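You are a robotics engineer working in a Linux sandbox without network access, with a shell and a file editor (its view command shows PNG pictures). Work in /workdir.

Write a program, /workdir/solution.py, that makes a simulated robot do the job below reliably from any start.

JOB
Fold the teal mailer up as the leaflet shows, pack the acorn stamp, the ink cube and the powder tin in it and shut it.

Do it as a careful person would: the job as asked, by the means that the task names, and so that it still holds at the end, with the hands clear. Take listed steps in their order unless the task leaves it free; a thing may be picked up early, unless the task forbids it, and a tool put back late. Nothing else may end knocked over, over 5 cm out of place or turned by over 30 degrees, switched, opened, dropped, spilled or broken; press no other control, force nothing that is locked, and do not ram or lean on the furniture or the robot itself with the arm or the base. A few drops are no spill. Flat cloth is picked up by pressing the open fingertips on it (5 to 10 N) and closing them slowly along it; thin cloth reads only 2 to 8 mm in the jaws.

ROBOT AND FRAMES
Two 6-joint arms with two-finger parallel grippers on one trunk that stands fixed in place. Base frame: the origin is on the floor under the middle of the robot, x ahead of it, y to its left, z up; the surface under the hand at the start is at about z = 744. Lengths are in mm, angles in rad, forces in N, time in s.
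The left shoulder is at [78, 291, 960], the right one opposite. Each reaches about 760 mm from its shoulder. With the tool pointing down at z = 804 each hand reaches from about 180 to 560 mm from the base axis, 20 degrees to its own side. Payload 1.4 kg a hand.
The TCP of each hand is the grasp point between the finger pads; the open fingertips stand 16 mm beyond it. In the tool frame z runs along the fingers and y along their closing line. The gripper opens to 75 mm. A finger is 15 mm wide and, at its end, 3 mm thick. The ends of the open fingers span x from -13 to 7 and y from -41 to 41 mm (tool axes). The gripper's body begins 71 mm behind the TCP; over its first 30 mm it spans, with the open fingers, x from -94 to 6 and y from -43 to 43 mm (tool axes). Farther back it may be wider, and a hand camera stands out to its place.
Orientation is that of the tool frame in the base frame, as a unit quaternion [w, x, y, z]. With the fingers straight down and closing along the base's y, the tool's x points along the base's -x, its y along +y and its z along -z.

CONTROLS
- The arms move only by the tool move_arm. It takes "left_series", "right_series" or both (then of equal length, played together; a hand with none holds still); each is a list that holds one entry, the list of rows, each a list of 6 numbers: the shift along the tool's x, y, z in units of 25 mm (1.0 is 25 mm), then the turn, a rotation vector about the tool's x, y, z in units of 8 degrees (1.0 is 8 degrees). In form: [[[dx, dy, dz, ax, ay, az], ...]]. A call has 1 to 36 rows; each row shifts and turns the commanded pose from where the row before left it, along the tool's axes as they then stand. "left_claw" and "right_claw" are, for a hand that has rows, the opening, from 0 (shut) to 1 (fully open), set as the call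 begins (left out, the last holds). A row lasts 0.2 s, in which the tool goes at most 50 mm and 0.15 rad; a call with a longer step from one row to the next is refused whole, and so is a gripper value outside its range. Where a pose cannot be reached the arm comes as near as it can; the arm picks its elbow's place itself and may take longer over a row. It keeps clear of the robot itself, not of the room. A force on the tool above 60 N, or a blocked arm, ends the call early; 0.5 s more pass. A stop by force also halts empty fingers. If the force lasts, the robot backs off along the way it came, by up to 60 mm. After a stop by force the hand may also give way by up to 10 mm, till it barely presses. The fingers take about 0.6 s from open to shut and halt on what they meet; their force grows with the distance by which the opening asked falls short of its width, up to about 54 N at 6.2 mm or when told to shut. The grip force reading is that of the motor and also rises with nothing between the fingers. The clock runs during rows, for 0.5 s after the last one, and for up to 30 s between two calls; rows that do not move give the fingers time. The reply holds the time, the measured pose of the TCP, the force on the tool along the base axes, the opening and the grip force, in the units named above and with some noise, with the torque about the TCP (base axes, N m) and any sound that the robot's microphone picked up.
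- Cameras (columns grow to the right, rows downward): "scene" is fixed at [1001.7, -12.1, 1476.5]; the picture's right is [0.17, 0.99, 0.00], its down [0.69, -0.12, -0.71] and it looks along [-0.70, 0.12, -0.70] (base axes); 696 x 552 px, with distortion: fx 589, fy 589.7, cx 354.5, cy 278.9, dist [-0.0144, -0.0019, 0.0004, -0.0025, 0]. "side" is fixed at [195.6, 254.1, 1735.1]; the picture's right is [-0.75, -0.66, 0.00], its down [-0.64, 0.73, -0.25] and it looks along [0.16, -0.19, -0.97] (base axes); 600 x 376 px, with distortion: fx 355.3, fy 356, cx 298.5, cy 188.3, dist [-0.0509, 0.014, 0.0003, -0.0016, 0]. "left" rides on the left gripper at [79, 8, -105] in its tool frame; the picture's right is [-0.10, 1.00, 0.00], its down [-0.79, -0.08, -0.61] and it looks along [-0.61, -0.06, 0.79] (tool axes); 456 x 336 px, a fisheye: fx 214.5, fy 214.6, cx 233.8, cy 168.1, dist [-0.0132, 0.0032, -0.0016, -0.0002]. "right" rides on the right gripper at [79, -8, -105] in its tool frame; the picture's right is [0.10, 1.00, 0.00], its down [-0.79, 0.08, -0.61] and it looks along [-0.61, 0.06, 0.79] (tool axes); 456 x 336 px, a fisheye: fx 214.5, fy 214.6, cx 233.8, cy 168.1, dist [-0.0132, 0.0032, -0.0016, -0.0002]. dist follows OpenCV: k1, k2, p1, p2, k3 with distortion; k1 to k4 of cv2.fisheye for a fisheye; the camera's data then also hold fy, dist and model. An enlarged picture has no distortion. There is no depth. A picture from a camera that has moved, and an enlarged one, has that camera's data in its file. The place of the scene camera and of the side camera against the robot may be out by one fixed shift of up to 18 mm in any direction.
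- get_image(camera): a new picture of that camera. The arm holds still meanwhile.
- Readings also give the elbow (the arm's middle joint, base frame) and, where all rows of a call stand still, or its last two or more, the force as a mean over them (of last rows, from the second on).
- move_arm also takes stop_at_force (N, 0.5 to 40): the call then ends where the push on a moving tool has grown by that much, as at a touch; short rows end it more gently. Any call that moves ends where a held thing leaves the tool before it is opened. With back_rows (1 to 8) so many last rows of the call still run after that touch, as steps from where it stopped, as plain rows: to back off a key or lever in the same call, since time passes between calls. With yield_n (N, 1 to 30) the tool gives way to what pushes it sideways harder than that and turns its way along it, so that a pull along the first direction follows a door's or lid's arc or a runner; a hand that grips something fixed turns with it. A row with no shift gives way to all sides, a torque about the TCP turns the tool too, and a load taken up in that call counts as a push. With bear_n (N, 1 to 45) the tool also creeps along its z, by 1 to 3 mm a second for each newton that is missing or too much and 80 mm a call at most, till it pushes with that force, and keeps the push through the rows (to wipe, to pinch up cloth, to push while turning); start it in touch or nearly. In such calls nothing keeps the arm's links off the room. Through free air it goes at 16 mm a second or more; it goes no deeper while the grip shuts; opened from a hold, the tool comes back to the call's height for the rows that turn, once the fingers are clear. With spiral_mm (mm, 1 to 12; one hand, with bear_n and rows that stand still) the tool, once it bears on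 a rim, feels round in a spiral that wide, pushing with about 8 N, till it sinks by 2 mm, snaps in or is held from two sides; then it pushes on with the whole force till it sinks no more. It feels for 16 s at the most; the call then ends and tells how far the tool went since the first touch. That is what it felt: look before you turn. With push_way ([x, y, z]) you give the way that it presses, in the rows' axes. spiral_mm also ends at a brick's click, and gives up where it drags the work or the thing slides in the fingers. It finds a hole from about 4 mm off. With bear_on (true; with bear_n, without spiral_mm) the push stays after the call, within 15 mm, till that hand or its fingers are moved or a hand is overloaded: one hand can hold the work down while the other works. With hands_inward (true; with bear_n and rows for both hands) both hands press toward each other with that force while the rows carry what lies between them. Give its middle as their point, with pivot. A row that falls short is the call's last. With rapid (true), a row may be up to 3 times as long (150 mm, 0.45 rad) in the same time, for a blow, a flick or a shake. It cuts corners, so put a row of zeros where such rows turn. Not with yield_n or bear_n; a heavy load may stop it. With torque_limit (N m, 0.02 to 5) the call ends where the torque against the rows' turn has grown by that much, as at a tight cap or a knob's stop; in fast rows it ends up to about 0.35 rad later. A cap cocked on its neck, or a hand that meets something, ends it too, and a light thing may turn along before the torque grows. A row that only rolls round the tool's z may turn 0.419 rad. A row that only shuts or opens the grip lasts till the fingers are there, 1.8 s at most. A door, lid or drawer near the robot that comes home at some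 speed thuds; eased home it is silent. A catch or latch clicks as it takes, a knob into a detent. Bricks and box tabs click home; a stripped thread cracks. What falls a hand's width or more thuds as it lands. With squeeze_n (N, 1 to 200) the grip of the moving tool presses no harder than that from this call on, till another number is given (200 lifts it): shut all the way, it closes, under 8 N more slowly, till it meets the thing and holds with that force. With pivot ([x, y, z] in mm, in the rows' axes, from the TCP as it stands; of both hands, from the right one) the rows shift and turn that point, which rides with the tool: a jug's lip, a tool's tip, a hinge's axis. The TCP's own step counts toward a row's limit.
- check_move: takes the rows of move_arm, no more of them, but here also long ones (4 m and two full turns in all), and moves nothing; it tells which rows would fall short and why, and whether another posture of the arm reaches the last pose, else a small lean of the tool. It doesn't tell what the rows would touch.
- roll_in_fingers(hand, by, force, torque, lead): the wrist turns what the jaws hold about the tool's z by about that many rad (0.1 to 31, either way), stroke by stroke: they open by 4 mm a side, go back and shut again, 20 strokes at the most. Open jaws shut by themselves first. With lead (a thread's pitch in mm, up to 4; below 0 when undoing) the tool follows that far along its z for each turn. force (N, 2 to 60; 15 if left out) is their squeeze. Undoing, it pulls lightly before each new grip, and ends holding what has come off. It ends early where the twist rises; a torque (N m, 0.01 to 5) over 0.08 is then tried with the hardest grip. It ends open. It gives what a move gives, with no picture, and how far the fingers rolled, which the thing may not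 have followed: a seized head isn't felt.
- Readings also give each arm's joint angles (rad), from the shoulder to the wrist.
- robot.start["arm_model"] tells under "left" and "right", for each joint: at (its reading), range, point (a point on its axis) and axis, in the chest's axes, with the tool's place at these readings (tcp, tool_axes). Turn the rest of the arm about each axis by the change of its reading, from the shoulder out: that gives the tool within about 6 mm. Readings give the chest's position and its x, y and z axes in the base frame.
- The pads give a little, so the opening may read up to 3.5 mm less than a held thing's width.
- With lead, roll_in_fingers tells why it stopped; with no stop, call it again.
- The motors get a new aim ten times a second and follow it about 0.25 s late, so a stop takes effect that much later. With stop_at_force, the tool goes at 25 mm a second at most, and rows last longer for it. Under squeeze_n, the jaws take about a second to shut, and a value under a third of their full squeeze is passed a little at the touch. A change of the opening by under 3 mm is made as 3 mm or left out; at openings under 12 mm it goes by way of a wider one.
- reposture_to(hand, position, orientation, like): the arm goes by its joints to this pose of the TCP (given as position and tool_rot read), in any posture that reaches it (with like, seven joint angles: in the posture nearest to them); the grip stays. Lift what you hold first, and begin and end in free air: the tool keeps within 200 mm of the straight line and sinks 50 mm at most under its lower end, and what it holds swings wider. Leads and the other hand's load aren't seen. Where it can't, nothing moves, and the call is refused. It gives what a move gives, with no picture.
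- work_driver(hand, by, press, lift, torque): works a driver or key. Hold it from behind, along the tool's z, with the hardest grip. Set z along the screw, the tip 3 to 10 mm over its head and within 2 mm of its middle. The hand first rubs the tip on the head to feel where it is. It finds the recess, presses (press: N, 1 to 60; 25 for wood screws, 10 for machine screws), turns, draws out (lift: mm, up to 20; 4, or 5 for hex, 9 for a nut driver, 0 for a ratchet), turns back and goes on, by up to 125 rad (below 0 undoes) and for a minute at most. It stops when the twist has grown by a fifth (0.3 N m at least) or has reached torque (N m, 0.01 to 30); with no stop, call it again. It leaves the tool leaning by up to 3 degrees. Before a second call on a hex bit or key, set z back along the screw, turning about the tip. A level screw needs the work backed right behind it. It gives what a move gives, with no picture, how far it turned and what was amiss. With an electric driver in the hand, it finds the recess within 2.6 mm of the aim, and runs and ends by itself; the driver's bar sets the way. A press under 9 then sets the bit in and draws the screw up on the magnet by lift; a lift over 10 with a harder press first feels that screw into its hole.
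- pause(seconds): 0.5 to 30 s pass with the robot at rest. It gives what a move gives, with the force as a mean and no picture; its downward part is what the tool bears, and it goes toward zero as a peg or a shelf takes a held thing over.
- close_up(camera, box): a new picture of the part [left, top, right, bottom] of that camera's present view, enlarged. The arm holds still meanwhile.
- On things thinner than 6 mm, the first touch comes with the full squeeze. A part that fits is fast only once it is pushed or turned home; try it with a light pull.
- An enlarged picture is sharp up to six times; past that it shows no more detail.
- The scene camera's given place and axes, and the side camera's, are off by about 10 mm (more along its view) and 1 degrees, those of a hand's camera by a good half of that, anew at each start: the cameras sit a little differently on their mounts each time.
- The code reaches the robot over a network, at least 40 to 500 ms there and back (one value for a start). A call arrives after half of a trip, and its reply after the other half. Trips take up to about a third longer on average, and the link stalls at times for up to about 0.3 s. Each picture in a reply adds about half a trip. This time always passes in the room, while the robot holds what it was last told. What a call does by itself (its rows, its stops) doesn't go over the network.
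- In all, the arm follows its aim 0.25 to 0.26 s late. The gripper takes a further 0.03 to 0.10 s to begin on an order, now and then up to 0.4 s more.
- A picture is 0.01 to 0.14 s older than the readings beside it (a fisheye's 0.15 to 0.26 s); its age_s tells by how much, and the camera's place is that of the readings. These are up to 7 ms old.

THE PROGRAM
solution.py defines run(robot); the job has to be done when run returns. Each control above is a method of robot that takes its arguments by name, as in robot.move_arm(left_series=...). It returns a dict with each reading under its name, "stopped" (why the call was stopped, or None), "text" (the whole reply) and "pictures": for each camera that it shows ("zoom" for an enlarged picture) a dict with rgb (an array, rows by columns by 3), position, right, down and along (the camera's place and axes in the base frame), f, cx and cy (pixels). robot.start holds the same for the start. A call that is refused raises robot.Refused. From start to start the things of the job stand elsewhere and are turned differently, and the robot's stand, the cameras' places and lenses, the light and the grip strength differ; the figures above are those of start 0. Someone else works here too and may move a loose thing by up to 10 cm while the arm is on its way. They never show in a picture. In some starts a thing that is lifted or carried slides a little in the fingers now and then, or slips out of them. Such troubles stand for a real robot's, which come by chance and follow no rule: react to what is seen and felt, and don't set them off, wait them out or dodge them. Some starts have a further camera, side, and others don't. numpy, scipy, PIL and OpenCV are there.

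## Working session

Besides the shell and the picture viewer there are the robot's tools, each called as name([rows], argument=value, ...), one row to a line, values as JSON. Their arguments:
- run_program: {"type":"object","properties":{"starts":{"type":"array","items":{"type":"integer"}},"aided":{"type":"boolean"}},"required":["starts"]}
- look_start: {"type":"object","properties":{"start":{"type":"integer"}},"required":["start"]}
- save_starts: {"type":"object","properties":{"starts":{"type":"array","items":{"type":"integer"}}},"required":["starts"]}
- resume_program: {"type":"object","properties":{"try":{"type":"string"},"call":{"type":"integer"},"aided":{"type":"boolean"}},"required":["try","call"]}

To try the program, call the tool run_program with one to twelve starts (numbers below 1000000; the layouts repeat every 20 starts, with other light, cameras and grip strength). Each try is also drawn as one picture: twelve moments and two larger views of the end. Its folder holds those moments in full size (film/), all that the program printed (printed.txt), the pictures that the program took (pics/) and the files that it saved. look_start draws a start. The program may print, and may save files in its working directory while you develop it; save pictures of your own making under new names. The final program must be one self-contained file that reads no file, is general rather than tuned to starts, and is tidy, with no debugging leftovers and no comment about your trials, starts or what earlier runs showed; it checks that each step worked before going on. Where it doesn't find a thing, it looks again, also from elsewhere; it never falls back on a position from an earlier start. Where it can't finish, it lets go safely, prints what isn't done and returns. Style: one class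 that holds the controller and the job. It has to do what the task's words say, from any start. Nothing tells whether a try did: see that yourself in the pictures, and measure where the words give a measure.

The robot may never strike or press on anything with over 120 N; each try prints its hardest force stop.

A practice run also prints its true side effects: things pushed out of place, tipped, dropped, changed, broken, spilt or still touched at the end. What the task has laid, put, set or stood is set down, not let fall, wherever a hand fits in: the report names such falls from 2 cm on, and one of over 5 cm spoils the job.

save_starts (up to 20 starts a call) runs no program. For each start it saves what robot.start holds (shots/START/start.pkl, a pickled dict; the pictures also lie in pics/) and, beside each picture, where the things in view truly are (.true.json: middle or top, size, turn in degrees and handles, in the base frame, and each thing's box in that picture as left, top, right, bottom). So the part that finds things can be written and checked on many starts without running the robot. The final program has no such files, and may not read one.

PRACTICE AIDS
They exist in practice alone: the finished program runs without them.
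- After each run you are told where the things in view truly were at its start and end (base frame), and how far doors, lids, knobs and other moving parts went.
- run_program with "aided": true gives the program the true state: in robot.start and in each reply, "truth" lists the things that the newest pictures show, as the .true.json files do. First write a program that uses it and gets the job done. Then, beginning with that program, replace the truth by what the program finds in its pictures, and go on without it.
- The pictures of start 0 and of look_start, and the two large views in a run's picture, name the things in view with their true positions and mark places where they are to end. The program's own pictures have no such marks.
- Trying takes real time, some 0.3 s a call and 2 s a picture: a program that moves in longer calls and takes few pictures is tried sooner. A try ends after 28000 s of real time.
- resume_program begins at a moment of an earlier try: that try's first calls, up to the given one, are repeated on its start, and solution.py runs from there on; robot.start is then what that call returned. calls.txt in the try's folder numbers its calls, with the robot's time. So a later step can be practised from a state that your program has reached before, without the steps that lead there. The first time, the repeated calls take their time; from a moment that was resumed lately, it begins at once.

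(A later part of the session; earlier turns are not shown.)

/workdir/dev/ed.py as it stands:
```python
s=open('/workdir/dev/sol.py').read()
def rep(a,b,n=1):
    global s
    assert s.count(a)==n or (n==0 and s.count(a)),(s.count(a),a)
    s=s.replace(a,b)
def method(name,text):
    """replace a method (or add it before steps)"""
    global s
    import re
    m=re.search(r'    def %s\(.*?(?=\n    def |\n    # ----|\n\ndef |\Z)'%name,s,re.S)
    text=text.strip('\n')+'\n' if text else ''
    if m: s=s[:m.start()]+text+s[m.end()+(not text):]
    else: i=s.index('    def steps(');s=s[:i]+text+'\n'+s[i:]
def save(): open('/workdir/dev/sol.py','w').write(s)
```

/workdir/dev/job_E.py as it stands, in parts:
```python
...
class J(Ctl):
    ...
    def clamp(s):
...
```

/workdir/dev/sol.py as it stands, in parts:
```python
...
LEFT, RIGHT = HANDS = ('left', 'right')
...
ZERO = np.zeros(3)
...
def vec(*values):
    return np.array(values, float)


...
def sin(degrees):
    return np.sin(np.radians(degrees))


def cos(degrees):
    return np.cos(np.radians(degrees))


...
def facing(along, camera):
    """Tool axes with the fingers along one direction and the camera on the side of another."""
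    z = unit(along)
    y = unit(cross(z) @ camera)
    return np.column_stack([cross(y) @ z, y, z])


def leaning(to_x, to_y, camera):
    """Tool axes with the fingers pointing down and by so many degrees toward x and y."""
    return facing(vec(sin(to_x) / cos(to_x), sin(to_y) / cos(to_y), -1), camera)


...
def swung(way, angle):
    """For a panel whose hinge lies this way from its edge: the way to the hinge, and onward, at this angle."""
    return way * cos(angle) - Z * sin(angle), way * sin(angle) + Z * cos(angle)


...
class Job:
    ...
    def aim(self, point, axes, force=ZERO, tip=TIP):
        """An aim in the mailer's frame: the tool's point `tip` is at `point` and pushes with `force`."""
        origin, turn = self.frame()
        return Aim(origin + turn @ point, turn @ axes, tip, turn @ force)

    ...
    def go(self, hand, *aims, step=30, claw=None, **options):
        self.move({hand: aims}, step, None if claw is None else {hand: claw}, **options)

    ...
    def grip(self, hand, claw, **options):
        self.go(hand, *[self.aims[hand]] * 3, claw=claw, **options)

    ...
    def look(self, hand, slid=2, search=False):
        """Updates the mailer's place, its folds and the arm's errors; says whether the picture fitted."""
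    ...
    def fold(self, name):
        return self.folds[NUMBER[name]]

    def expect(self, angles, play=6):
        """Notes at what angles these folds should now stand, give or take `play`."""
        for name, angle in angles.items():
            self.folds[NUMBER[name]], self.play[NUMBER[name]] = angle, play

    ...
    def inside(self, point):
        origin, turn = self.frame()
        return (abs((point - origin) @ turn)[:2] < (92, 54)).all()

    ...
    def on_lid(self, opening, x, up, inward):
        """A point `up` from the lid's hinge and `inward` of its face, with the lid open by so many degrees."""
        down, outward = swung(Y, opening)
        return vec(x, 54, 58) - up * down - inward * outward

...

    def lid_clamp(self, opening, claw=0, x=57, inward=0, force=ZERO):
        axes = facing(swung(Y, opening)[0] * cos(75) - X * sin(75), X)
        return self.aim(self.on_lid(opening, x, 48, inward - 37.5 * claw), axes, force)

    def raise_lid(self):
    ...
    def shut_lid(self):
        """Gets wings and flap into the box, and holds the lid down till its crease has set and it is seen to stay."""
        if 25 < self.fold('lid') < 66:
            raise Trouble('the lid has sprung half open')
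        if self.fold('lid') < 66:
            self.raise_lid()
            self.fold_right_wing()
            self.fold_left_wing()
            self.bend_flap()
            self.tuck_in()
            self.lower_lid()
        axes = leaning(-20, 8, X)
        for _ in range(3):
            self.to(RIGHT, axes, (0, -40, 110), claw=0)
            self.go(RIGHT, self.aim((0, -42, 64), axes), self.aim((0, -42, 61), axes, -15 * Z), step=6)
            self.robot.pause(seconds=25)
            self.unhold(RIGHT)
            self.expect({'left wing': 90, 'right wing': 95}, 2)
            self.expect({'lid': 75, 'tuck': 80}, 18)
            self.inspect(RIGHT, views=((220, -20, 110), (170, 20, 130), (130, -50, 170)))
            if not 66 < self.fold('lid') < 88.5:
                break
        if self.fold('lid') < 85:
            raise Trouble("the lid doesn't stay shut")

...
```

```bash
cd /workdir && cp solution.py dev/final_84.py; cat runs/084_start*/printed.txt | head
```

```text
(no output)
```

View /workdir/runs/084_start159/film.png

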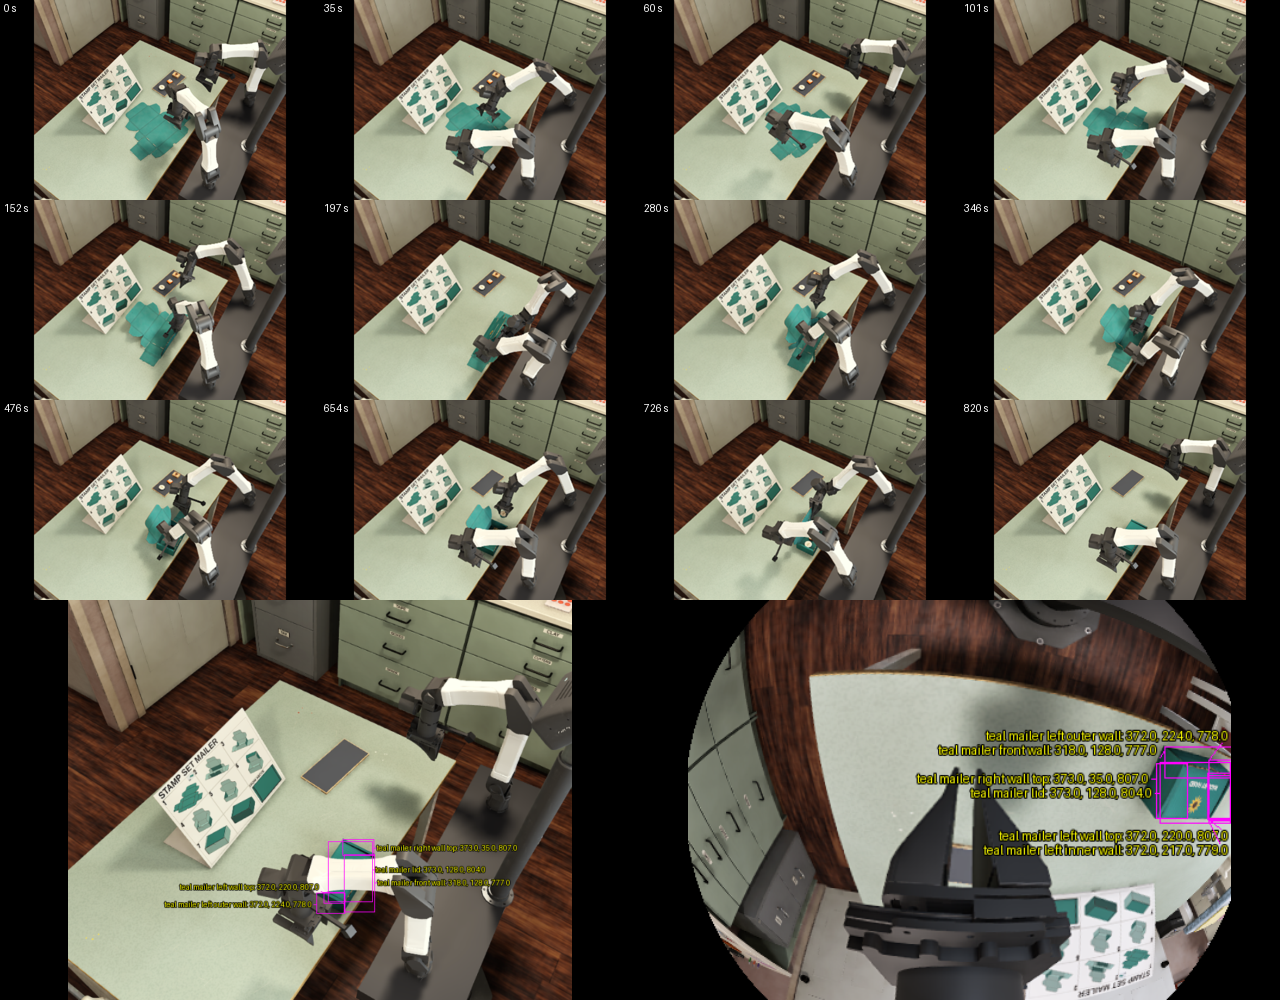

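```bash
cd /workdir; grep -n -i 'rest\|creep\|springref\|frictionloss' dev/sim.py | cut -c1-260; for r in runs/08[0-3]*; do echo -n "$r "; grep -o 'rlw=[-0-9]*' $r/out.txt | tail -9 | tr '\n' ' '; echo; done
```

```text
27:        par,o,ax,L,polys=PAN[n];s=f'<body name="p{n}"'+(f' pos="{S([x,y,z+.1])}" euler="0 0 {yaw}"><freejoint/>' if par is None else f'><joint name="{n}" pos="{S([*o,0])}" axis="{S([*ax,0],1)}" armature="3e-4" damping="{L*4e-5}" frictionloss="{TK*L*.135e-3}
36:            W+=f'<body gravcomp="1"><inertial pos="{S(a.pt[min(j+1,5)])}" mass="{[.3,1,.7,.4,.3,.5][j]}" diaginertia=".001 .001 .001"/><joint name="{h}{j}" pos="{S(a.pt[j])}" axis="{S(a.ax[j],1)}" damping="{Ctl.K[j]*9e-5}" frictionloss="{[.6,.6,.6,.08,.06,.
59:        s.st=dict(rest=np.zeros(16),anchor=np.zeros(16),E=np.full(16,9.),P={h:s.A[h].fk(s.A[h].at) for h in H},q={h:s.A[h].at for h in H},g={h:1. for h in H},gc={h:1. for h in H},lock={h:0 for h in H})
73:            a=np.degrees(d.qpos[s.qa]);up=.5*(a-9)>np.maximum(t['rest'],0);t['anchor'][up]=.5*(a[up]-9)
74:            r=np.where(up,t['anchor'],np.minimum(t['rest'],t['anchor']+np.where(t['anchor']>5,.25,.5)*(a-t['anchor']+9+.25*t['anchor'])));t['rest']=r=np.where(r<0,np.maximum(r,np.minimum(0,a-t['E'])),r)
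runs/080_start111 rlw=91 rlw=112 rlw=153 rlw=172 rlw=154 rlw=172 rlw=157 rlw=103 rlw=103 
runs/080_start112 rlw=65 rlw=87 rlw=107 rlw=149 rlw=172 rlw=161 rlw=172 rlw=152 rlw=103 
runs/080_start116 rlw=74 rlw=92 rlw=110 rlw=144 rlw=172 rlw=154 rlw=172 rlw=163 rlw=103 
runs/080_start117 rlw=158 rlw=172 rlw=158 rlw=172 rlw=156 rlw=118 rlw=111 rlw=104 rlw=103 
runs/080_start118 rlw=90 rlw=113 rlw=153 rlw=172 rlw=156 rlw=172 rlw=157 rlw=103 rlw=103 
runs/080_start119 rlw=172 rlw=158 rlw=172 rlw=159 rlw=129 rlw=126 rlw=118 rlw=104 rlw=103 
runs/080_start120 rlw=67 rlw=88 rlw=110 rlw=146 rlw=172 rlw=153 rlw=172 rlw=149 rlw=103 
runs/081_start112 rlw=150 rlw=172 rlw=161 rlw=172 rlw=157 rlw=114 rlw=111 rlw=104 rlw=103 
runs/082_start121 rlw=106 rlw=138 rlw=172 rlw=154 rlw=172 rlw=157 rlw=115 rlw=104 rlw=103 
runs/082_start124 rlw=86 rlw=107 rlw=148 rlw=172 rlw=154 rlw=172 rlw=154 rlw=103 rlw=103 
runs/082_start127 rlw=149 rlw=172 rlw=153 rlw=172 rlw=157 rlw=103 rlw=105 rlw=103 rlw=103 
runs/082_start128 rlw=88 rlw=105 rlw=139 rlw=172 rlw=154 rlw=172 rlw=155 rlw=103 rlw=103 
runs/082_start129 rlw=148 rlw=172 rlw=155 rlw=172 rlw=156 rlw=117 rlw=109 rlw=103 rlw=103 
runs/082_start130 rlw=98 rlw=118 rlw=155 rlw=172 rlw=158 rlw=172 rlw=156 rlw=103 rlw=103 
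runs/082_start134 rlw=88 rlw=112 rlw=151 rlw=172 rlw=157 rlw=172 rlw=156 rlw=103 rlw=103 
runs/082_start135 rlw=172 rlw=153 rlw=172 rlw=150 rlw=128 rlw=126 rlw=116 rlw=104 rlw=103 
runs/082_start136 rlw=90 rlw=114 rlw=150 rlw=172 rlw=156 rlw=172 rlw=156 rlw=103 rlw=103 
runs/082_start140 
runs/083_start140 rlw=109 rlw=148 rlw=172 rlw=152 rlw=172 rlw=156 rlw=115 rlw=104 rlw=103 
```

```bash
cd /workdir && sed -n '/== 18/,$p' runs/083_start140/out.txt | cut -c1-170; sed -n '395,470p' runs/083_start140/calls.txt | cut -c1-50 | awk 'NR%6==0'
```

```text
== 18 shut the lid, from call 388
 1406#389 R 129 -21 150 e -1 -1 0 F -1 2 -1 g48 | 
 1406 look51 R 0.85  d 4 1 0 0 tip 0 -4 0
 1380#391 R 91 -45 100 e -1 0 0 F -2 1 0 g38 | 
 1381 look52 R 0.86  d -1 -1 0 0 tip -1 1 0
 1382#393 R 92 -13 28 e 0 -1 0 F 4 -4 1 g22 | 
 1383#394 R 91 -12 28 e -1 0 0 F -1 2 0 g9 | 
 1408#395 R 96 -17 22 e 3 -5 -6 F 2 -4 25 g9 | 
 1409#396 L -130 -20 150 e 0 0 0 F -1 -4 -2 g0 | 
 1409 look53 L 0.89  d -3 -2 0 0 tip -2 2 0
 1416#398 L -200 20 131 e 0 0 1 F 1 -1 -2 g60 | 
 1417#399 L -102 124 115 e 0 -1 -2 F -1 1 1 g60 | 
 1418#400 L -101 52 127 e 1 -2 -1 F 0 4 1 g60 | llw=2
 1419#401 L -70 50 126 e -2 -4 -2 F -2 -2 0 g60 | l=-2
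 869#402 L -68 49 124 e 0 -5 0 F -2 -1 2 g2 | llw=0
 1422#403 L -71 46 119 e -3 -8 -5 F 1 2 23 g2 | 
 1388#404 R 90 -7 28 e 0 1 0 F 0 -1 -1 g9 | 
 1389#405 R 90 -8 29 e -1 0 1 F 0 -2 0 g23 | 
 1390#406 R 192 -41 101 e 1 0 1 F -3 3 0 g23 | bw=91
 1432#407 R 185 103 106 e 1 -1 0 F 0 -1 0 g60 | 
 1433 look54 R 0.92  d 0 -1 0 0 tip -2 0 1 l=1(-2)
 1434#409 R 118 104 105 e 0 0 -1 F 0 -5 2 g60 | 
 1436#410 R 114 66 104 e -2 -10 -2 F -2 6 -4 g60 L -71 47 119 e -3 -7 -5 F -2 -3 26 g2 | rlw=25 X=367 Y=125 yaw=-86
 1436#411 R 108 55 104 e -3 -11 -2 F 1 6 -2 g60 L -71 46 119 e -3 -8 -5 F -2 1 24 g2 | rlw=41
 1436#412 R 97 46 105 e -3 -10 -1 F 1 5 -1 g60 L -71 45 118 e -3 -9 -6 F -2 -2 25 g2 | rlw=63
 1436#413 R 83 43 105 e -4 -9 -1 F 2 1 0 g60 L -71 45 119 e -3 -9 -5 F -1 2 26 g2 | rlw=88
 1436#414 R 73 46 106 e -3 -7 0 F 3 -5 -1 g60 L -71 44 118 e -3 -10 -6 F -3 2 27 g2 | rlw=109
 1436#415 R 59 63 108 e -3 1 2 F 2 -6 -1 g60 L -71 43 117 e -3 -11 -7 F -2 2 24 g2 | rlw=148
 1436#416 R 54 71 108 e 0 6 2 F 4 -5 1 g45 L -71 44 117 e -3 -10 -7 F -3 2 23 g2 | rlw=172 X=370
 1439#417 R 57 53 106 e 0 -3 0 F 0 5 -1 g22 | rlw=152 X=373 Y=122 yaw=-83
 1439#418 R 57 50 106 e 0 -4 0 F 1 2 0 g5 | rlw=172 X=370 Y=124 yaw=-85
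 1439#419 R 57 50 105 e 0 -4 -1 F 2 1 0 g5 | 
 1442#420 R 59 45 97 e 2 -9 -9 F 3 1 23 g5 L -69 49 124 e -1 -5 0 F -1 0 0 g2 | Py=0
 1444#421 L -69 52 124 e -1 -2 0 F 0 0 -1 g37 | 
 1445#422 L -175 54 141 e 0 0 1 F 1 -3 -1 g37 | 
 1455#423 L -185 79 115 e -1 0 -1 F 0 3 0 g0 | 
 1456 look55 L 0.87  d 0 0 0 0 tip 0 1 0
 1457#425 L -120 80 116 e 0 1 0 F -2 3 1 g0 | 
 1458#426 L -76 11 122 e 11 -7 6 F -3 2 0 g0 | llw=112
 1461#427 L -75 -6 109 e 12 -10 5 F -3 3 -1 g0 R 58 34 98 e 1 -7 -7 F 3 0 16 g5 | l=13
 1461#428 L -75 -17 95 e 12 -11 2 F -2 2 -1 g0 R 58 24 95 e 1 -7 -6 F 3 -1 13 g5 | l=26
 1461#429 L -75 -22 79 e 12 -11 0 F -1 0 0 g0 R 58 16 90 e 1 -7 -5 F 5 -2 13 g5 | l=38
 1463#430 L -141 5 95 e -1 1 0 F -1 1 0 g0 | llw=87
 1464#431 L -139 -6 200 e 1 -1 0 F 0 -2 -2 g0 | 
 1475#432 R 57 12 86 e 0 -6 -5 F 5 -3 10 g5 | l=46 Py=2
 1478 look56 L 0.93  d -2 -1 0 -2 tip 0 -3 0
 1479#434 L -25 -32 174 e 0 0 1 F -2 -4 0 g75 | 
 1480#435 L -25 -58 125 e 0 1 0 F 1 1 6 g75 | l=49 tf=51 Y=126
 1483#436 L -25 -46 104 e 0 1 1 F 1 2 6 g75 | tf=95
 1485 look57 L 0.79  d 0 1 0 1 tip 0 0 0
 1501#438 L -27 -22 98 e -2 -7 -2 F 1 2 4 g60 | tf=99
 1501#439 L -27 -19 97 e -2 -6 -3 F -1 1 -1 g53 | tf=109
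 1501#440 L -27 -16 98 e -2 -5 -2 F 0 1 3 g45 | tf=117
  STOP 441 stopped in row 1 (left hand): the held thing left the tool; the commanded pose is now the measured one
 1502#444 R 57 15 88 e 0 -4 -3 F 1 0 -1 g5 | l=47 yaw=-87
 1503#445 R 57 16 87 e 0 -3 -3 F 1 0 -2 g22 | rlw=156
 1504#446 R 134 20 91 e -1 1 0 F 0 2 -2 g22 | rlw=115 X=372 Py=0
 1505#447 R 194 35 100 e -1 1 -2 F -1 -1 -2 g22 | 
 1509 look58 L 0.76  d 2 1 0 -1 tip 1 -2 0 t=111(116) rw=108(115)
 1510#449 L -27 -19 93 e -2 -5 -3 F 1 -2 7 g46 | rlw=104 l=51 tf=115
 1509 look59 L 0.83  d 1 1 0 0 tip 1 -1 0 t=110(115) rw=108(104)
 1510#451 L -26 -24 86 e -1 -6 -3 F 2 2 1 g46 | l=58
 1509 look60 L 0.75  d 0 0 0 0 tip 0 -1 0 rw=108(103)
 1510#453 L -27 -27 78 e -2 -5 -3 F 0 -4 8 g46 | l=64 tf=113
 1509 look61 L 0.79  d -1 1 0 0 tip 1 1 0 t=106(113) rw=108(103)
 1510#455 L -25 -27 70 e 0 -2 -3 F 0 -3 6 g46 | l=69 tf=111 Ay=0
 1512 look62 L 0.61  d 1 -1 0 0 tip -1 -1 0 t=107(111) rw=108(103)
 1518#457 R 79 -4 99 e -1 -1 1 F 1 -2 2 g75 | 
 1519#458 R 61 4 79 e -1 0 0 F 2 -2 2 g75 | 
 1520#459 L -26 -32 87 e 0 -1 0 F 0 0 -3 g50 | l=67 tf=103 X=374 Y=128 Iy=0
 1521#460 L -207 -29 167 e -1 2 0 F 1 -1 -1 g50 | 
 1522#461 R 63 1 62 e 1 -1 -2 F -1 0 5 g75 | l=86 tf=93
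 1523#462 R 140 -4 130 e 0 1 0 F -2 3 -2 g75 | 
 1538#463 R 0 -42 110 e 0 -2 0 F 5 -3 -2 g0 | 
 1539#464 R 1 -45 55 e 1 -3 -6 F -2 2 15 g0 | l=91 tf=88
 1541#466 R 0 -42 60 e 0 0 -1 F -4 4 -1 g0 | 
 1541#467 R -1 -43 144 e -1 -1 -2 F -1 0 -3 g0 | 
 1544#468 R 219 -20 109 e -1 0 -1 F 0 2 0 g0 | 
 1544 look63 R 0.71/0.75  d 3 6 0 -1 tip 6 0 0 t=79(88) rw=95(103)
   rfe=90 fw=89 row=90 rwt=82 riw=97 rbe=90 bw=91 lfe=90 low=90 lwt=95 rlw=103 l=91 lbe=90 liw=86 llw=88 tf=88 X=375 Y=127 Z=746 yaw=-88 Ax=-54 Az=11 Ix=-3 Iz=10 Px=41 Pz
 1556#471 L -201 -33 167 e 0 1 0 F 0 0 -1 g60 | 
 1558#472 L -220 -71 222 e 0 1 -1 F 3 -1 -2 g60 | 
 1560#473 L -267 -65 188 e 1 0 -1 F 1 -3 -1 g60 | 
 1556#474 R 225 -20 109 e -1 0 0 F -1 0 0 g10 | 
 1558#475 R 247 -32 173 e -2 -1 -1 F -1 -1 -1 g10 | 
 1560#476 R 431 -106 187 e 0 1 -2 F 0 3 0 g10 | 
OK to 18 call 476 clock 803.9 
400 670.6 s move_arm
406 679.5 s move_arm
412 689.2 s move_arm
418 695.4 s move_arm
424 707.0 s get_image
430 716.4 s move_arm
436 725.8 s move_arm
442 731.8 s reposture_to
448 738.1 s get_image
454 741.6 s get_image
460 750.2 s move_arm
466 786.7 s move_arm
```

```bash
cd /workdir
sed -n '27p;56,125p' dev/sim.py | cut -c1-420; ls runs/0_sim /tmp/0_sim_keep | head -60
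```

```text
        par,o,ax,L,polys=PAN[n];s=f'<body name="p{n}"'+(f' pos="{S([x,y,z+.1])}" euler="0 0 {yaw}"><freejoint/>' if par is None else f'><joint name="{n}" pos="{S([*o,0])}" axis="{S([*ax,0],1)}" armature="3e-4" damping="{L*4e-5}" frictionloss="{TK*L*.135e-3}" solreffriction=".004 1" solimpfriction=".99 .99 .001" stiffness="1" range="-120 178"/>')
        s.items=[dict(name='acorn stamp',centre=[485,-214],size=[50,38,20],yaw=34),dict(name='ink cube',centre=[522,-275],size=[36,36,18],yaw=20),dict(name='powder tin',centre=[549,-341],size=[43,43,18],yaw=0)]
        s.m=m=build(s.A,x,y,yaw,z,s.items);m.dof_armature[:6]=[.2]*3+[1e-3]*3;s.d=d=mujoco.MjData(m);mujoco.mj_setConst(m,d);s.N=list(PAN)[1:]
        s.jid=np.array([m.joint(n).id for n in s.N]);s.qa=m.jnt_qposadr[s.jid];s.L=np.array([PAN[n][3] for n in s.N])
        s.st=dict(rest=np.zeros(16),anchor=np.zeros(16),E=np.full(16,9.),P={h:s.A[h].fk(s.A[h].at) for h in H},q={h:s.A[h].at for h in H},g={h:1. for h in H},gc={h:1. for h in H},lock={h:0 for h in H})
        s.ja={h:[m.joint(f'{h}{j}').qposadr[0] for j in range(6)] for h in H}
        for h in H: d.joint(h+'f1').qpos=d.joint(h+'f-1').qpos=.0375
        s.gn=[m.geom(i).name.split('#')[0] for i in range(m.ngeom)];s.con={};s.warn=set();s.tick({});s.base=st;s.start=dict(st,**s.rep());s.start['clock']=0;s.nshot=0
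    def q(s,h): return s.d.qpos[s.ja[h]]+s.A[h].at
    def force(s,h):
        J=s.A[h].jac(s.q(h))[2];return -np.linalg.solve(J.T,Ctl.K*(s.st['q'][h]-s.q(h))-Ctl.K*.09*s.d.qvel[s.m.joint(h+'0').dofadr[0]:][:6])[:3]
    def tick(s,q1,T=.2):
        m,d,t=s.m,s.d,s.st;q0=dict(t['q']);n=int(round(T/.02));f=np.zeros(6)
        for i in range(n):
            for k,h in enumerate(H):
                if h in q1: t['q'][h]=q0[h]+(q1[h]-q0[h])*(i+1)/n
                t['gc'][h]+=np.clip((t['g'][h] or -.1)-t['gc'][h],-.033,.033)
                d.ctrl[7*k:7*k+6]=t['q'][h]-s.A[h].at;d.ctrl[7*k+6]=.0375*t['gc'][h]
            a=np.degrees(d.qpos[s.qa]);up=.5*(a-9)>np.maximum(t['rest'],0);t['anchor'][up]=.5*(a[up]-9)
            r=np.where(up,t['anchor'],np.minimum(t['rest'],t['anchor']+np.where(t['anchor']>5,.25,.5)*(a-t['anchor']+9+.25*t['anchor'])));t['rest']=r=np.where(r<0,np.maximum(r,np.minimum(0,a-t['E'])),r)
            r[np.array(['ear' in n for n in s.N])&(a<-36)&(t['anchor']==0)]=-45;t['E'][r==-45]=37
            t['E']=np.maximum(t['E'],np.abs(a-r));m.qpos_spring[s.qa]=np.radians(r);m.jnt_stiffness[s.jid]=TK*1.35e-3*s.L/np.radians(t['E'])*(.8+.2*np.sqrt(t['E']/30))
            for h in H:
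                ii=[s.N.index(h+n) for n in(' outer wall',' wall top',' inner wall')]
                if not t['lock'][h] and a[ii[1]]>79 and a[ii].sum()>268 and a[ii[0]]<93: t['lock'][h]=1;s.snd='heard: click, click'
                if t['lock'][h]: m.qpos_spring[s.qa[ii]]=np.radians([90,82,98]);m.jnt_stiffness[s.jid[ii]]=5
            mujoco.mj_step(m,d,10)
            if i%3==0:
                for c,(g1,g2) in enumerate(d.contact.geom):
                    a,b=sorted([s.gn[g1],s.gn[g2]])
                    if b=='table' and a[0] not in 'LR' or a=='table' or all(t['lock'].values()) and a[1:] in('fe','be','w') and b[1:] in('ow','iw','wt'): continue
                    mujoco.mj_contactForce(m,d,c,f)
                    if f[0]>.25: s.con[a+'/'+b]=max(s.con.get(a+'/'+b,0),f[0])
    def pinched(s,h):
        c=h[0].upper();T={'+':set(),'-':set()}
        for g in s.d.contact.geom:
            a,b=sorted(s.gn[i] for i in g)
            if a[0]==c and a[-1] in T and b!='table': T[a[-1]].add(b)
        return bool(T['+']&T['-']) and s.st['g'][h]==0
    def rep(s,stop=None):
        d=s.d;r=dict(stopped=stop,text=s.__dict__.pop('snd',''),clock=round(d.time,1))
        for h in H:
            p,R=s.A[h].fk(s.q(h));r.update({h+'_position':p,h+'_tool_rot':np.roll(Rot.from_matrix(R).as_quat(),1),h+'_joint angles':np.insert(s.q(h),2,0),h+'_finger_gap':round(max(2.5*s.pinched(h),d.joint(h+'f1').qpos[0]*2e3+2.5*(s.st['g'][h]==0)),1),h+'_force':s.force(h),h+'_finger_force':0})
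        def thing(n,b): R=b.xmat.reshape(3,3);return dict(name=n,centre=list(b.xpos*1e3),yaw=np.degrees(np.arctan2(R[1,0],R[0,0])),tilt=np.degrees(np.arccos(min(1,R[2,2]))))
        r['truth']=[thing('teal mailer',d.body('p'))]+[dict(name='teal mailer '+n,now=round(a,1)) for n,a in zip(s.N,np.degrees(d.qpos[s.qa]).tolist())]+[dict(thing(t['name'],d.body(t['name'])),size=t['size']) for t in s.items]
        return r
    def move_arm(s,**k):
        hs=[h for h in H if h+'_series' in k];t=s.st;stop=None
        for h in hs: t['g'][h]=k.get(h+'_claw',t['g'][h])
        if 'squeeze_n' in k:
            for h in hs: s.m.actuator_forcerange[7*H.index(h)+6,0]=-2*min(50,k['squeeze_n'])
        for i in range(len(k[hs[0]+'_series'][0])):
            q={}
            for h in hs:
                r=np.array(k[h+'_series'][0][i]);p,R=t['P'][h];t['P'][h]=p+R@r[:3]*25,R@rotv(np.radians(r[3:]*8))
                assert np.linalg.norm(r[:3])<=2 and np.radians(np.linalg.norm(r[3:])*8)<=.15
                q[h],e=s.A[h].ik(*t['P'][h],t['q'][h])
                if e>2: s.warn.add('!IK')
            s.tick(q)
            B={h:col.spheres(dry.frames(s.A[h],t['q'][h]),6,75*t['g'][h]) for h in H};dd=col.pairs(*B.values())[:10,:10]
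            if dd.min()<15: s.warn.add('!ARM%d-%d'%np.unravel_index(dd.argmin(),dd.shape))
            for h in hs:
                P,r=B[h]
                if min((np.hypot(np.maximum(P[3:,:,0]-160,0),np.maximum(np.abs(P[3:,:,2]-835)-35,0))-r[3:]).min(),(np.linalg.norm(P[4:,:,:2]-s.A[h].pt[0,:2],axis=-1)-r[4:]).min()-65)<10: s.warn.add('!PLATE')
            if max(np.linalg.norm(s.force(h)) for h in hs)>65:
                stop='force';s.warn.add('!FORCE')
                for h in H: t['q'][h]=s.q(h);t['P'][h]=s.A[h].fk(s.q(h))
                break
        s.tick({},.5);return s.rep(stop)
    def reposture_to(s,hand,**k): s.st['q'][hand]=s.q(hand);s.st['P'][hand]=(np.array(k['position']),Rot.from_quat(np.roll(k['orientation'],-1)).as_matrix());s.tick({},.5);return s.rep()
    def flush(s):
/tmp/0_sim_keep:
k_251,174,-63_0.pkl
k_251,174,-63_1.pkl
k_273,65,-84_0.pkl
k_273,65,-84_1.pkl
k_280,188,-61_0.pkl
k_280,188,-61_1.pkl
k_280,188,-61_2.pkl
k_283,190,-61_0.pkl
k_283,190,-61_1.pkl
k_283,190,-61_2.pkl
k_290,110,-84_0.pkl
k_290,110,-84_1.pkl
k_290,190,-64_0.pkl
k_290,190,-64_1.pkl
k_290,190,-64_2.pkl
k_290,190,-64_3.pkl
k_290,190,-64_4.pkl
k_290,200,-56_0.pkl
k_290,200,-56_1.pkl
k_290,200,-56_2.pkl
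k_290,200,-56_3.pkl
k_290,200,-56_4.pkl
k_290,200,-60_0.pkl
k_290,200,-60_1.pkl
k_290,200,-60_2.pkl
k_295,200,-62_0.pkl
k_295,200,-62_1.pkl
k_295,200,-62_2.pkl
k_295,200,-62_3.pkl
k_325,130,-76_0.pkl
k_325,130,-76_1.pkl
k_325,130,-76_2.pkl
k_374,121,-84_0.pkl
k_374,121,-84_1.pkl
k_374,121,-84_10.pkl
k_374,121,-84_11.pkl
k_374,121,-84_12.pkl
k_374,121,-84_13.pkl
k_374,121,-84_14.pkl
k_374,121,-84_15.pkl
k_374,121,-84_16.pkl
k_374,121,-84_17.pkl
k_374,121,-84_18.pkl
k_374,121,-84_19.pkl
k_374,121,-84_2.pkl
k_374,121,-84_20.pkl
k_374,121,-84_21.pkl
k_374,121,-84_22.pkl
k_374,121,-84_3.pkl
k_374,121,-84_4.pkl
k_374,121,-84_5.pkl
k_374,121,-84_6.pkl
k_374,121,-84_7.pkl
k_374,121,-84_8.pkl
k_374,121,-84_9.pkl
k_380,130,-84_0.pkl
k_380,130,-84_1.pkl
k_380,130,-84_2.pkl
k_380,215,-84_0.pkl
```

```bash
cd /workdir && dev/devmode && cat dev/ed.py && cat > /tmp/e.py <<'E'
import sys;sys.path.insert(0,'/workdir/dev')
from ed import *
rep('''    def lid_clamp(self, opening, claw=0, x=57, inward=0, force=ZERO):
        axes = facing(swung(Y, opening)[0] * cos(75) - X * sin(75), X)
        return self.aim(self.on_lid(opening, x, 48, inward - 37.5 * claw), axes, force)
''','''    def lid_clamp(self, opening, claw=0, x=57, inward=0, force=ZERO, up=48):
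        axes = facing(swung(Y, opening)[0] * cos(75) - X * sin(75), X)
        return self.aim(self.on_lid(opening, x, up, inward - 37.5 * claw), axes, force)

    def lid_corner(self, opening, lean):
        return self.aim(self.on_lid(opening, -25, 105, 0) + 31.5 * vec(0, sin(lean), -cos(lean)),
                        leaning(20, lean, -X), -4 * Z)
''')
method('tuck_in','''    def hand_over(self):
        """Takes the corner of lid and flap between the left hand's fingers, and undoes the clamp."""
        for claw, lean in ((.8, 15), (.7, 19)):
            self.go(LEFT, self.lid_corner(43, lean), claw=claw, step=8)
        self.go(RIGHT, self.lid_clamp(43))
        self.grip(RIGHT, .3)
        self.go(RIGHT, self.lid_clamp(43, x=135), step=12)
        self.expect({'right wing': 104, 'lid': 47, 'tuck': 105})

    def square_wing(self):
        """Strokes the right wing's edge outward with one pad, as the clamp leaves it bent too far in."""
        def stroke(x, inward):
            return self.lid_clamp(90 - self.fold('lid'), 1, x, inward, up=77)

        self.go(RIGHT, stroke(135, 40), stroke(115, 56), claw=1)
        self.look(RIGHT, 4)
        self.go(RIGHT, stroke(105, 56), stroke(58, 56), step=12)
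        self.go(RIGHT, stroke(58, 45), step=4)
        self.go(RIGHT, stroke(67, 45), step=4)
        self.go(RIGHT, stroke(76, 45), step=4)
        self.go(RIGHT, stroke(77, 56), step=4)
        self.go(RIGHT, stroke(135, 54), self.lid_clamp(65, x=195), step=20)
        self.expect({'right wing': 92})

    def tuck_in(self):
        """Bends the flap further under the lid, and lowers the corner till the flap is inside."""
        self.go(LEFT, self.lid_corner(43, 21), claw=.6, step=8)
        for opening, lean in ((40, 23), (34, 28), (28, 32), (23, 34)):
            self.expect({'tuck': 108})
            self.look(LEFT, 5)
            self.go(LEFT, self.lid_corner(opening, lean), step=8)
            self.expect({'lid': 90 - opening})
        self.look(LEFT, 5)
''')
rep('''            self.tuck_in()
''','''            self.hand_over()
            self.square_wing()
            self.tuck_in()
''')
save()
E
python /tmp/e.py; grep -c . dev/sol.py
```

```text
s=open('/workdir/dev/sol.py').read()
def rep(a,b,n=1):
    global s
    assert s.count(a)==n or (n==0 and s.count(a)),(s.count(a),a)
    s=s.replace(a,b)
def method(name,text):
    """replace a method (or add it before steps)"""
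    global s
    import re
    m=re.search(r'    def %s\(.*?(?=\n    def |\n    # ----|\n\ndef |\Z)'%name,s,re.S)
    text=text.strip('\n')+'\n' if text else ''
    if m: s=s[:m.start()]+text+s[m.end()+(not text):]
    else: i=s.index('    def steps(');s=s[:i]+text+'\n'+s[i:]
def save(): open('/workdir/dev/sol.py','w').write(s)
1427
```

resume_program(try="083_start140", call=388, aided=true)

```text
start 140: the program ran to its end; ended at 812 s after 92 calls; force stops 1, the hardest at 61 N; side effects: none; picture: runs/085_start140/film.png
truly, at the start (base frame, mm): teal mailer middle [340.0, 232.0, 746.0], turned -64.0 degrees; acorn stamp middle [431.0, -208.0, 763.0], turned -124.0 degrees; teal mailer inside top [343.0, 234.0, 747.0], turned -64.0 degrees; ink cube middle [370.0, -162.0, 761.0], turned -138.0 degrees; powder tin middle [315.0, -108.0, 761.0], turned -120.0 degrees; teal mailer right front ear middle [317.0, 92.0, 746.0], turned to -0.0 degrees (shut 90.0, open 0.0); teal mailer front wall middle [265.0, 196.0, 746.0], turned to 0.0 degrees (shut 90.0, open 0.0); teal mailer right outer wall middle [395.0, 120.0, 746.0], turned to -0.0 degrees (shut 90.0, open 0.0); teal mailer right wall top middle [409.0, 91.0, 746.0], turned to 0.0 degrees (shut 90.0, open 0.0); teal mailer right inner wall middle [423.0, 63.0, 746.0], turned to 0.0 degrees (shut 90.0, open 0.0); teal mailer right back ear middle [464.0, 164.0, 746.0], turned to 0.0 degrees (shut 90.0, open 0.0); teal mailer back wall middle [414.0, 269.0, 746.0], turned to -0.0 degrees (shut 90.0, open 0.0); teal mailer left front ear middle [215.0, 301.0, 746.0], turned to -0.0 degrees (shut 90.0, open 0.0); teal mailer left outer wall middle [285.0, 345.0, 746.0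], turned to -0.0 degrees (shut 90.0, open 0.0); teal mailer left wall top middle [270.0, 374.0, 746.0], turned to 0.0 degrees (shut 90.0, open 0.0); teal mailer right lid wing middle [534.0, 210.0, 746.0], turned to 0.0 degrees (shut 90.0, open 0.0)
truly, at the end (base frame, mm): teal mailer middle [376.0, 126.0, 746.0], turned -88.0 degrees; acorn stamp middle [374.0, 181.0, 757.0], turned -88.0 degrees; teal mailer inside top [380.0, 127.0, 747.0], turned -88.0 degrees; ink cube middle [376.0, 130.0, 756.0], turned -89.0 degrees; powder tin middle [378.0, 85.0, 756.0], turned -63.0 degrees; teal mailer left wall top middle [372.0, 219.0, 804.0], turned to 94.6 degrees (shut 90.0, open 0.0); teal mailer left front ear middle [342.0, 218.0, 774.0], turned to 89.5 degrees (shut 90.0, open 0.0); teal mailer left outer wall middle [372.0, 222.0, 775.0], turned to 89.6 degrees (shut 90.0, open 0.0); teal mailer left lid wing middle [373.0, 212.0, 780.0], turned to 88.1 degrees (shut 90.0, open 0.0); teal mailer left inner wall middle [373.0, 216.0, 775.0], turned to 85.5 degrees (shut 90.0, open 0.0); stamp set parts board middle [374.0, -161.0, 748.0], turned -130.0 degrees; teal mailer left back ear middle [402.0, 220.0, 773.0], turned to 89.5 degrees (shut 90.0, open 0.0); teal mailer lid middle [376.0, 126.0, 801.0], turned to 91.3 degrees (shut 90.0, open 0.0); teal mailer front wall middle [321.0, 125.0, 775.0], turned to 89.1 degrees (shut 90.0, open 0.0); teal mailer tuck flap middle [324.0, 125.0, 774.0], turned to 88.3 degrees (shut 90.0, open 0.0); teal mailer back wall middle [429.0, 128.0, 775.0], turned to 91.3 degrees (shut 90.0, open 0.0)
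truly, parts that move: teal mailer right front ear turns from 90 (shut) to 0 (open) degrees: -0 at the start, -76.8 to 170.1 on the way, 89.5 at the end; teal mailer front wall turns from 90 (shut) to 0 (open) degrees: 0 at the start, 0 to 160.9 on the way, 89.1 at the end; teal mailer right outer wall turns from 90 (shut) to 0 (open) degrees: -0 at the start, -0.1 to 90.1 on the way, 89.6 at the end; teal mailer right wall top turns from 90 (shut) to 0 (open) degrees: 0 at the start, 0 to 147.1 on the way, 82.2 at the end; teal mailer right inner wall turns from 90 (shut) to 0 (open) degrees: 0 at the start, 0 to 108.3 on the way, 97 at the end; teal mailer right back ear turns from 90 (shut) to 0 (open) degrees: 0 at the start, -75.3 to 164.9 on the way, 89.5 at the end; teal mailer back wall turns from 90 (shut) to 0 (open) degrees: -0 at the start, -0 to 160.2 on the way, 91.3 at the end; teal mailer left front ear turns from 90 (shut) to 0 (open) degrees: -0 at the start, -76.8 to 170.9 on the way, 89.5 at the end
 1580#480 R 432 -104 191 e 0 1 2 F 0 2 0 g10 | 
OK to 18 call 480 clock 812.4
```

```bash
cd /workdir && r=$(ls -d runs/085*) && sed -n '/look57/,$p' $r/out.txt | cut -c1-170 | head -40
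```

```text
 1489 look57 L 0.81  d -1 1 0 1 tip 1 1 0
 1501#438 L -26 -20 97 e -1 -6 -2 F 0 0 5 g60 | tf=99 Y=125
 1501#439 L -26 -17 97 e -1 -5 -2 F 0 1 3 g51 | tf=110
 1502#440 R 57 16 88 e 0 -3 -3 F 1 0 -1 g5 | yaw=-87
 1503#441 R 58 17 89 e 1 -2 -2 F 0 -1 -2 g23 | rlw=157
 1504#442 R 135 19 90 e 0 0 0 F -1 1 1 g22 | rlw=103
 1512#443 R 115 -18 97 e 0 -3 0 F 0 1 2 g75 | 
 1513 look58 R 0.57  d 3 3 -1 0 tip 3 -3 2 t=106(110)
 1514#445 R 60 -19 97 e 2 -3 3 F 1 0 2 g75 GIVE 4 5 | 
 1515#446 R 58 -10 101 e 0 -1 -2 F -1 2 -5 g75 GIVE 3 4 | X=374 Ay=0 Iy=0 Py=0
 1516#447 R 68 -11 100 e 1 -2 -2 F 0 0 0 g75 | rlw=94
 1517#448 R 76 -11 100 e 0 -1 -2 F -1 -1 -2 g75 | rlw=88
 1518#449 R 77 -19 98 e 0 -2 3 F 0 0 2 g75 GIVE 3 5 | 
 1519#450 R 195 34 101 e 0 1 -1 F 0 -2 0 g75 GIVE 3 5 | 
 1524#451 L -25 -18 98 e 0 -6 -3 F 1 1 1 g45 | tf=116
 1527 look59 L 0.72  d 1 -1 0 0 tip -1 -1 0 t=107(116) rw=92(88)
 1528#453 L -26 -20 93 e -1 -6 -3 F 1 0 5 g45 | l=52
 1527 look60 L 0.86  d 1 0 0 0 tip 0 -1 0 l=43(52) t=107(115) rw=92(88)
 1528#455 L -26 -24 85 e -1 -6 -4 F 1 -2 7 g45 | l=58 tf=114
 1527 look61 L 0.73  d -1 0 0 0 tip 0 0 0 t=109(114) rw=92(88)
 1528#457 L -26 -26 78 e -1 -4 -3 F 1 -3 6 g45 | l=63
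 1527 look62 L 0.75  d -1 0 0 0 tip 0 1 0 t=107(114) rw=92(88)
 1528#459 L -25 -28 70 e 0 -3 -3 F 0 -2 5 g45 | l=70 tf=112
 1530 look63 L 0.62  d 0 0 0 0 tip 0 0 0 t=105(112) rw=92(88)
 1536#461 R 80 -4 98 e 0 -1 0 F 2 -2 2 g75 | 
 1537#462 R 62 3 80 e 0 -1 1 F 2 -1 2 g75 | 
 1538#463 L -25 -30 86 e 0 0 -1 F 0 0 -2 g49 | l=68 tf=103
 1539#464 L -207 -29 167 e -1 1 0 F 1 -3 -2 g49 | 
 1540#465 R 62 1 61 e 0 -1 -3 F -1 -1 5 g75 | l=88 tf=91 X=376 Y=127
 1541#466 R 141 -4 130 e 1 1 0 F -1 2 -2 g75 | 
 1558#467 R 1 -41 110 e 1 -1 0 F 5 -5 -1 g0 | 
 1559#468 R 3 -45 54 e 3 -3 -7 F 2 -2 17 g0 | l=91 tf=88
 1561#470 R 1 -42 59 e 1 0 -2 F 1 -2 0 g0 | 
 1561#471 R 0 -43 143 e 0 -1 -3 F 2 -1 -2 g0 | 
 1564#472 R 220 -21 110 e 0 -1 0 F 0 1 1 g0 | 
 1564 look64 R 0.71/0.77  d 6 7 0 -1 tip 7 0 0 t=83(88) rw=95(89)
   rfe=90 fw=89 row=90 rwt=82 riw=97 rbe=90 bw=91 lfe=90 low=90 lwt=95 rlw=89 l=91 lbe=90 liw=86 llw=88 tf=88 X=376 Y=126 Z=746 yaw=-88 Ax=-55 Az=11 Ix=-4 Iz=10 Px=41 Pz=
 1576#475 L -199 -41 167 e 0 0 0 F 1 -1 1 g59 | 
 1578#476 L -217 -79 222 e 1 -1 -1 F 1 1 -1 g59 | 
 1580#477 L -265 -72 189 e 2 0 -1 F 2 -3 -1 g59 | 
```

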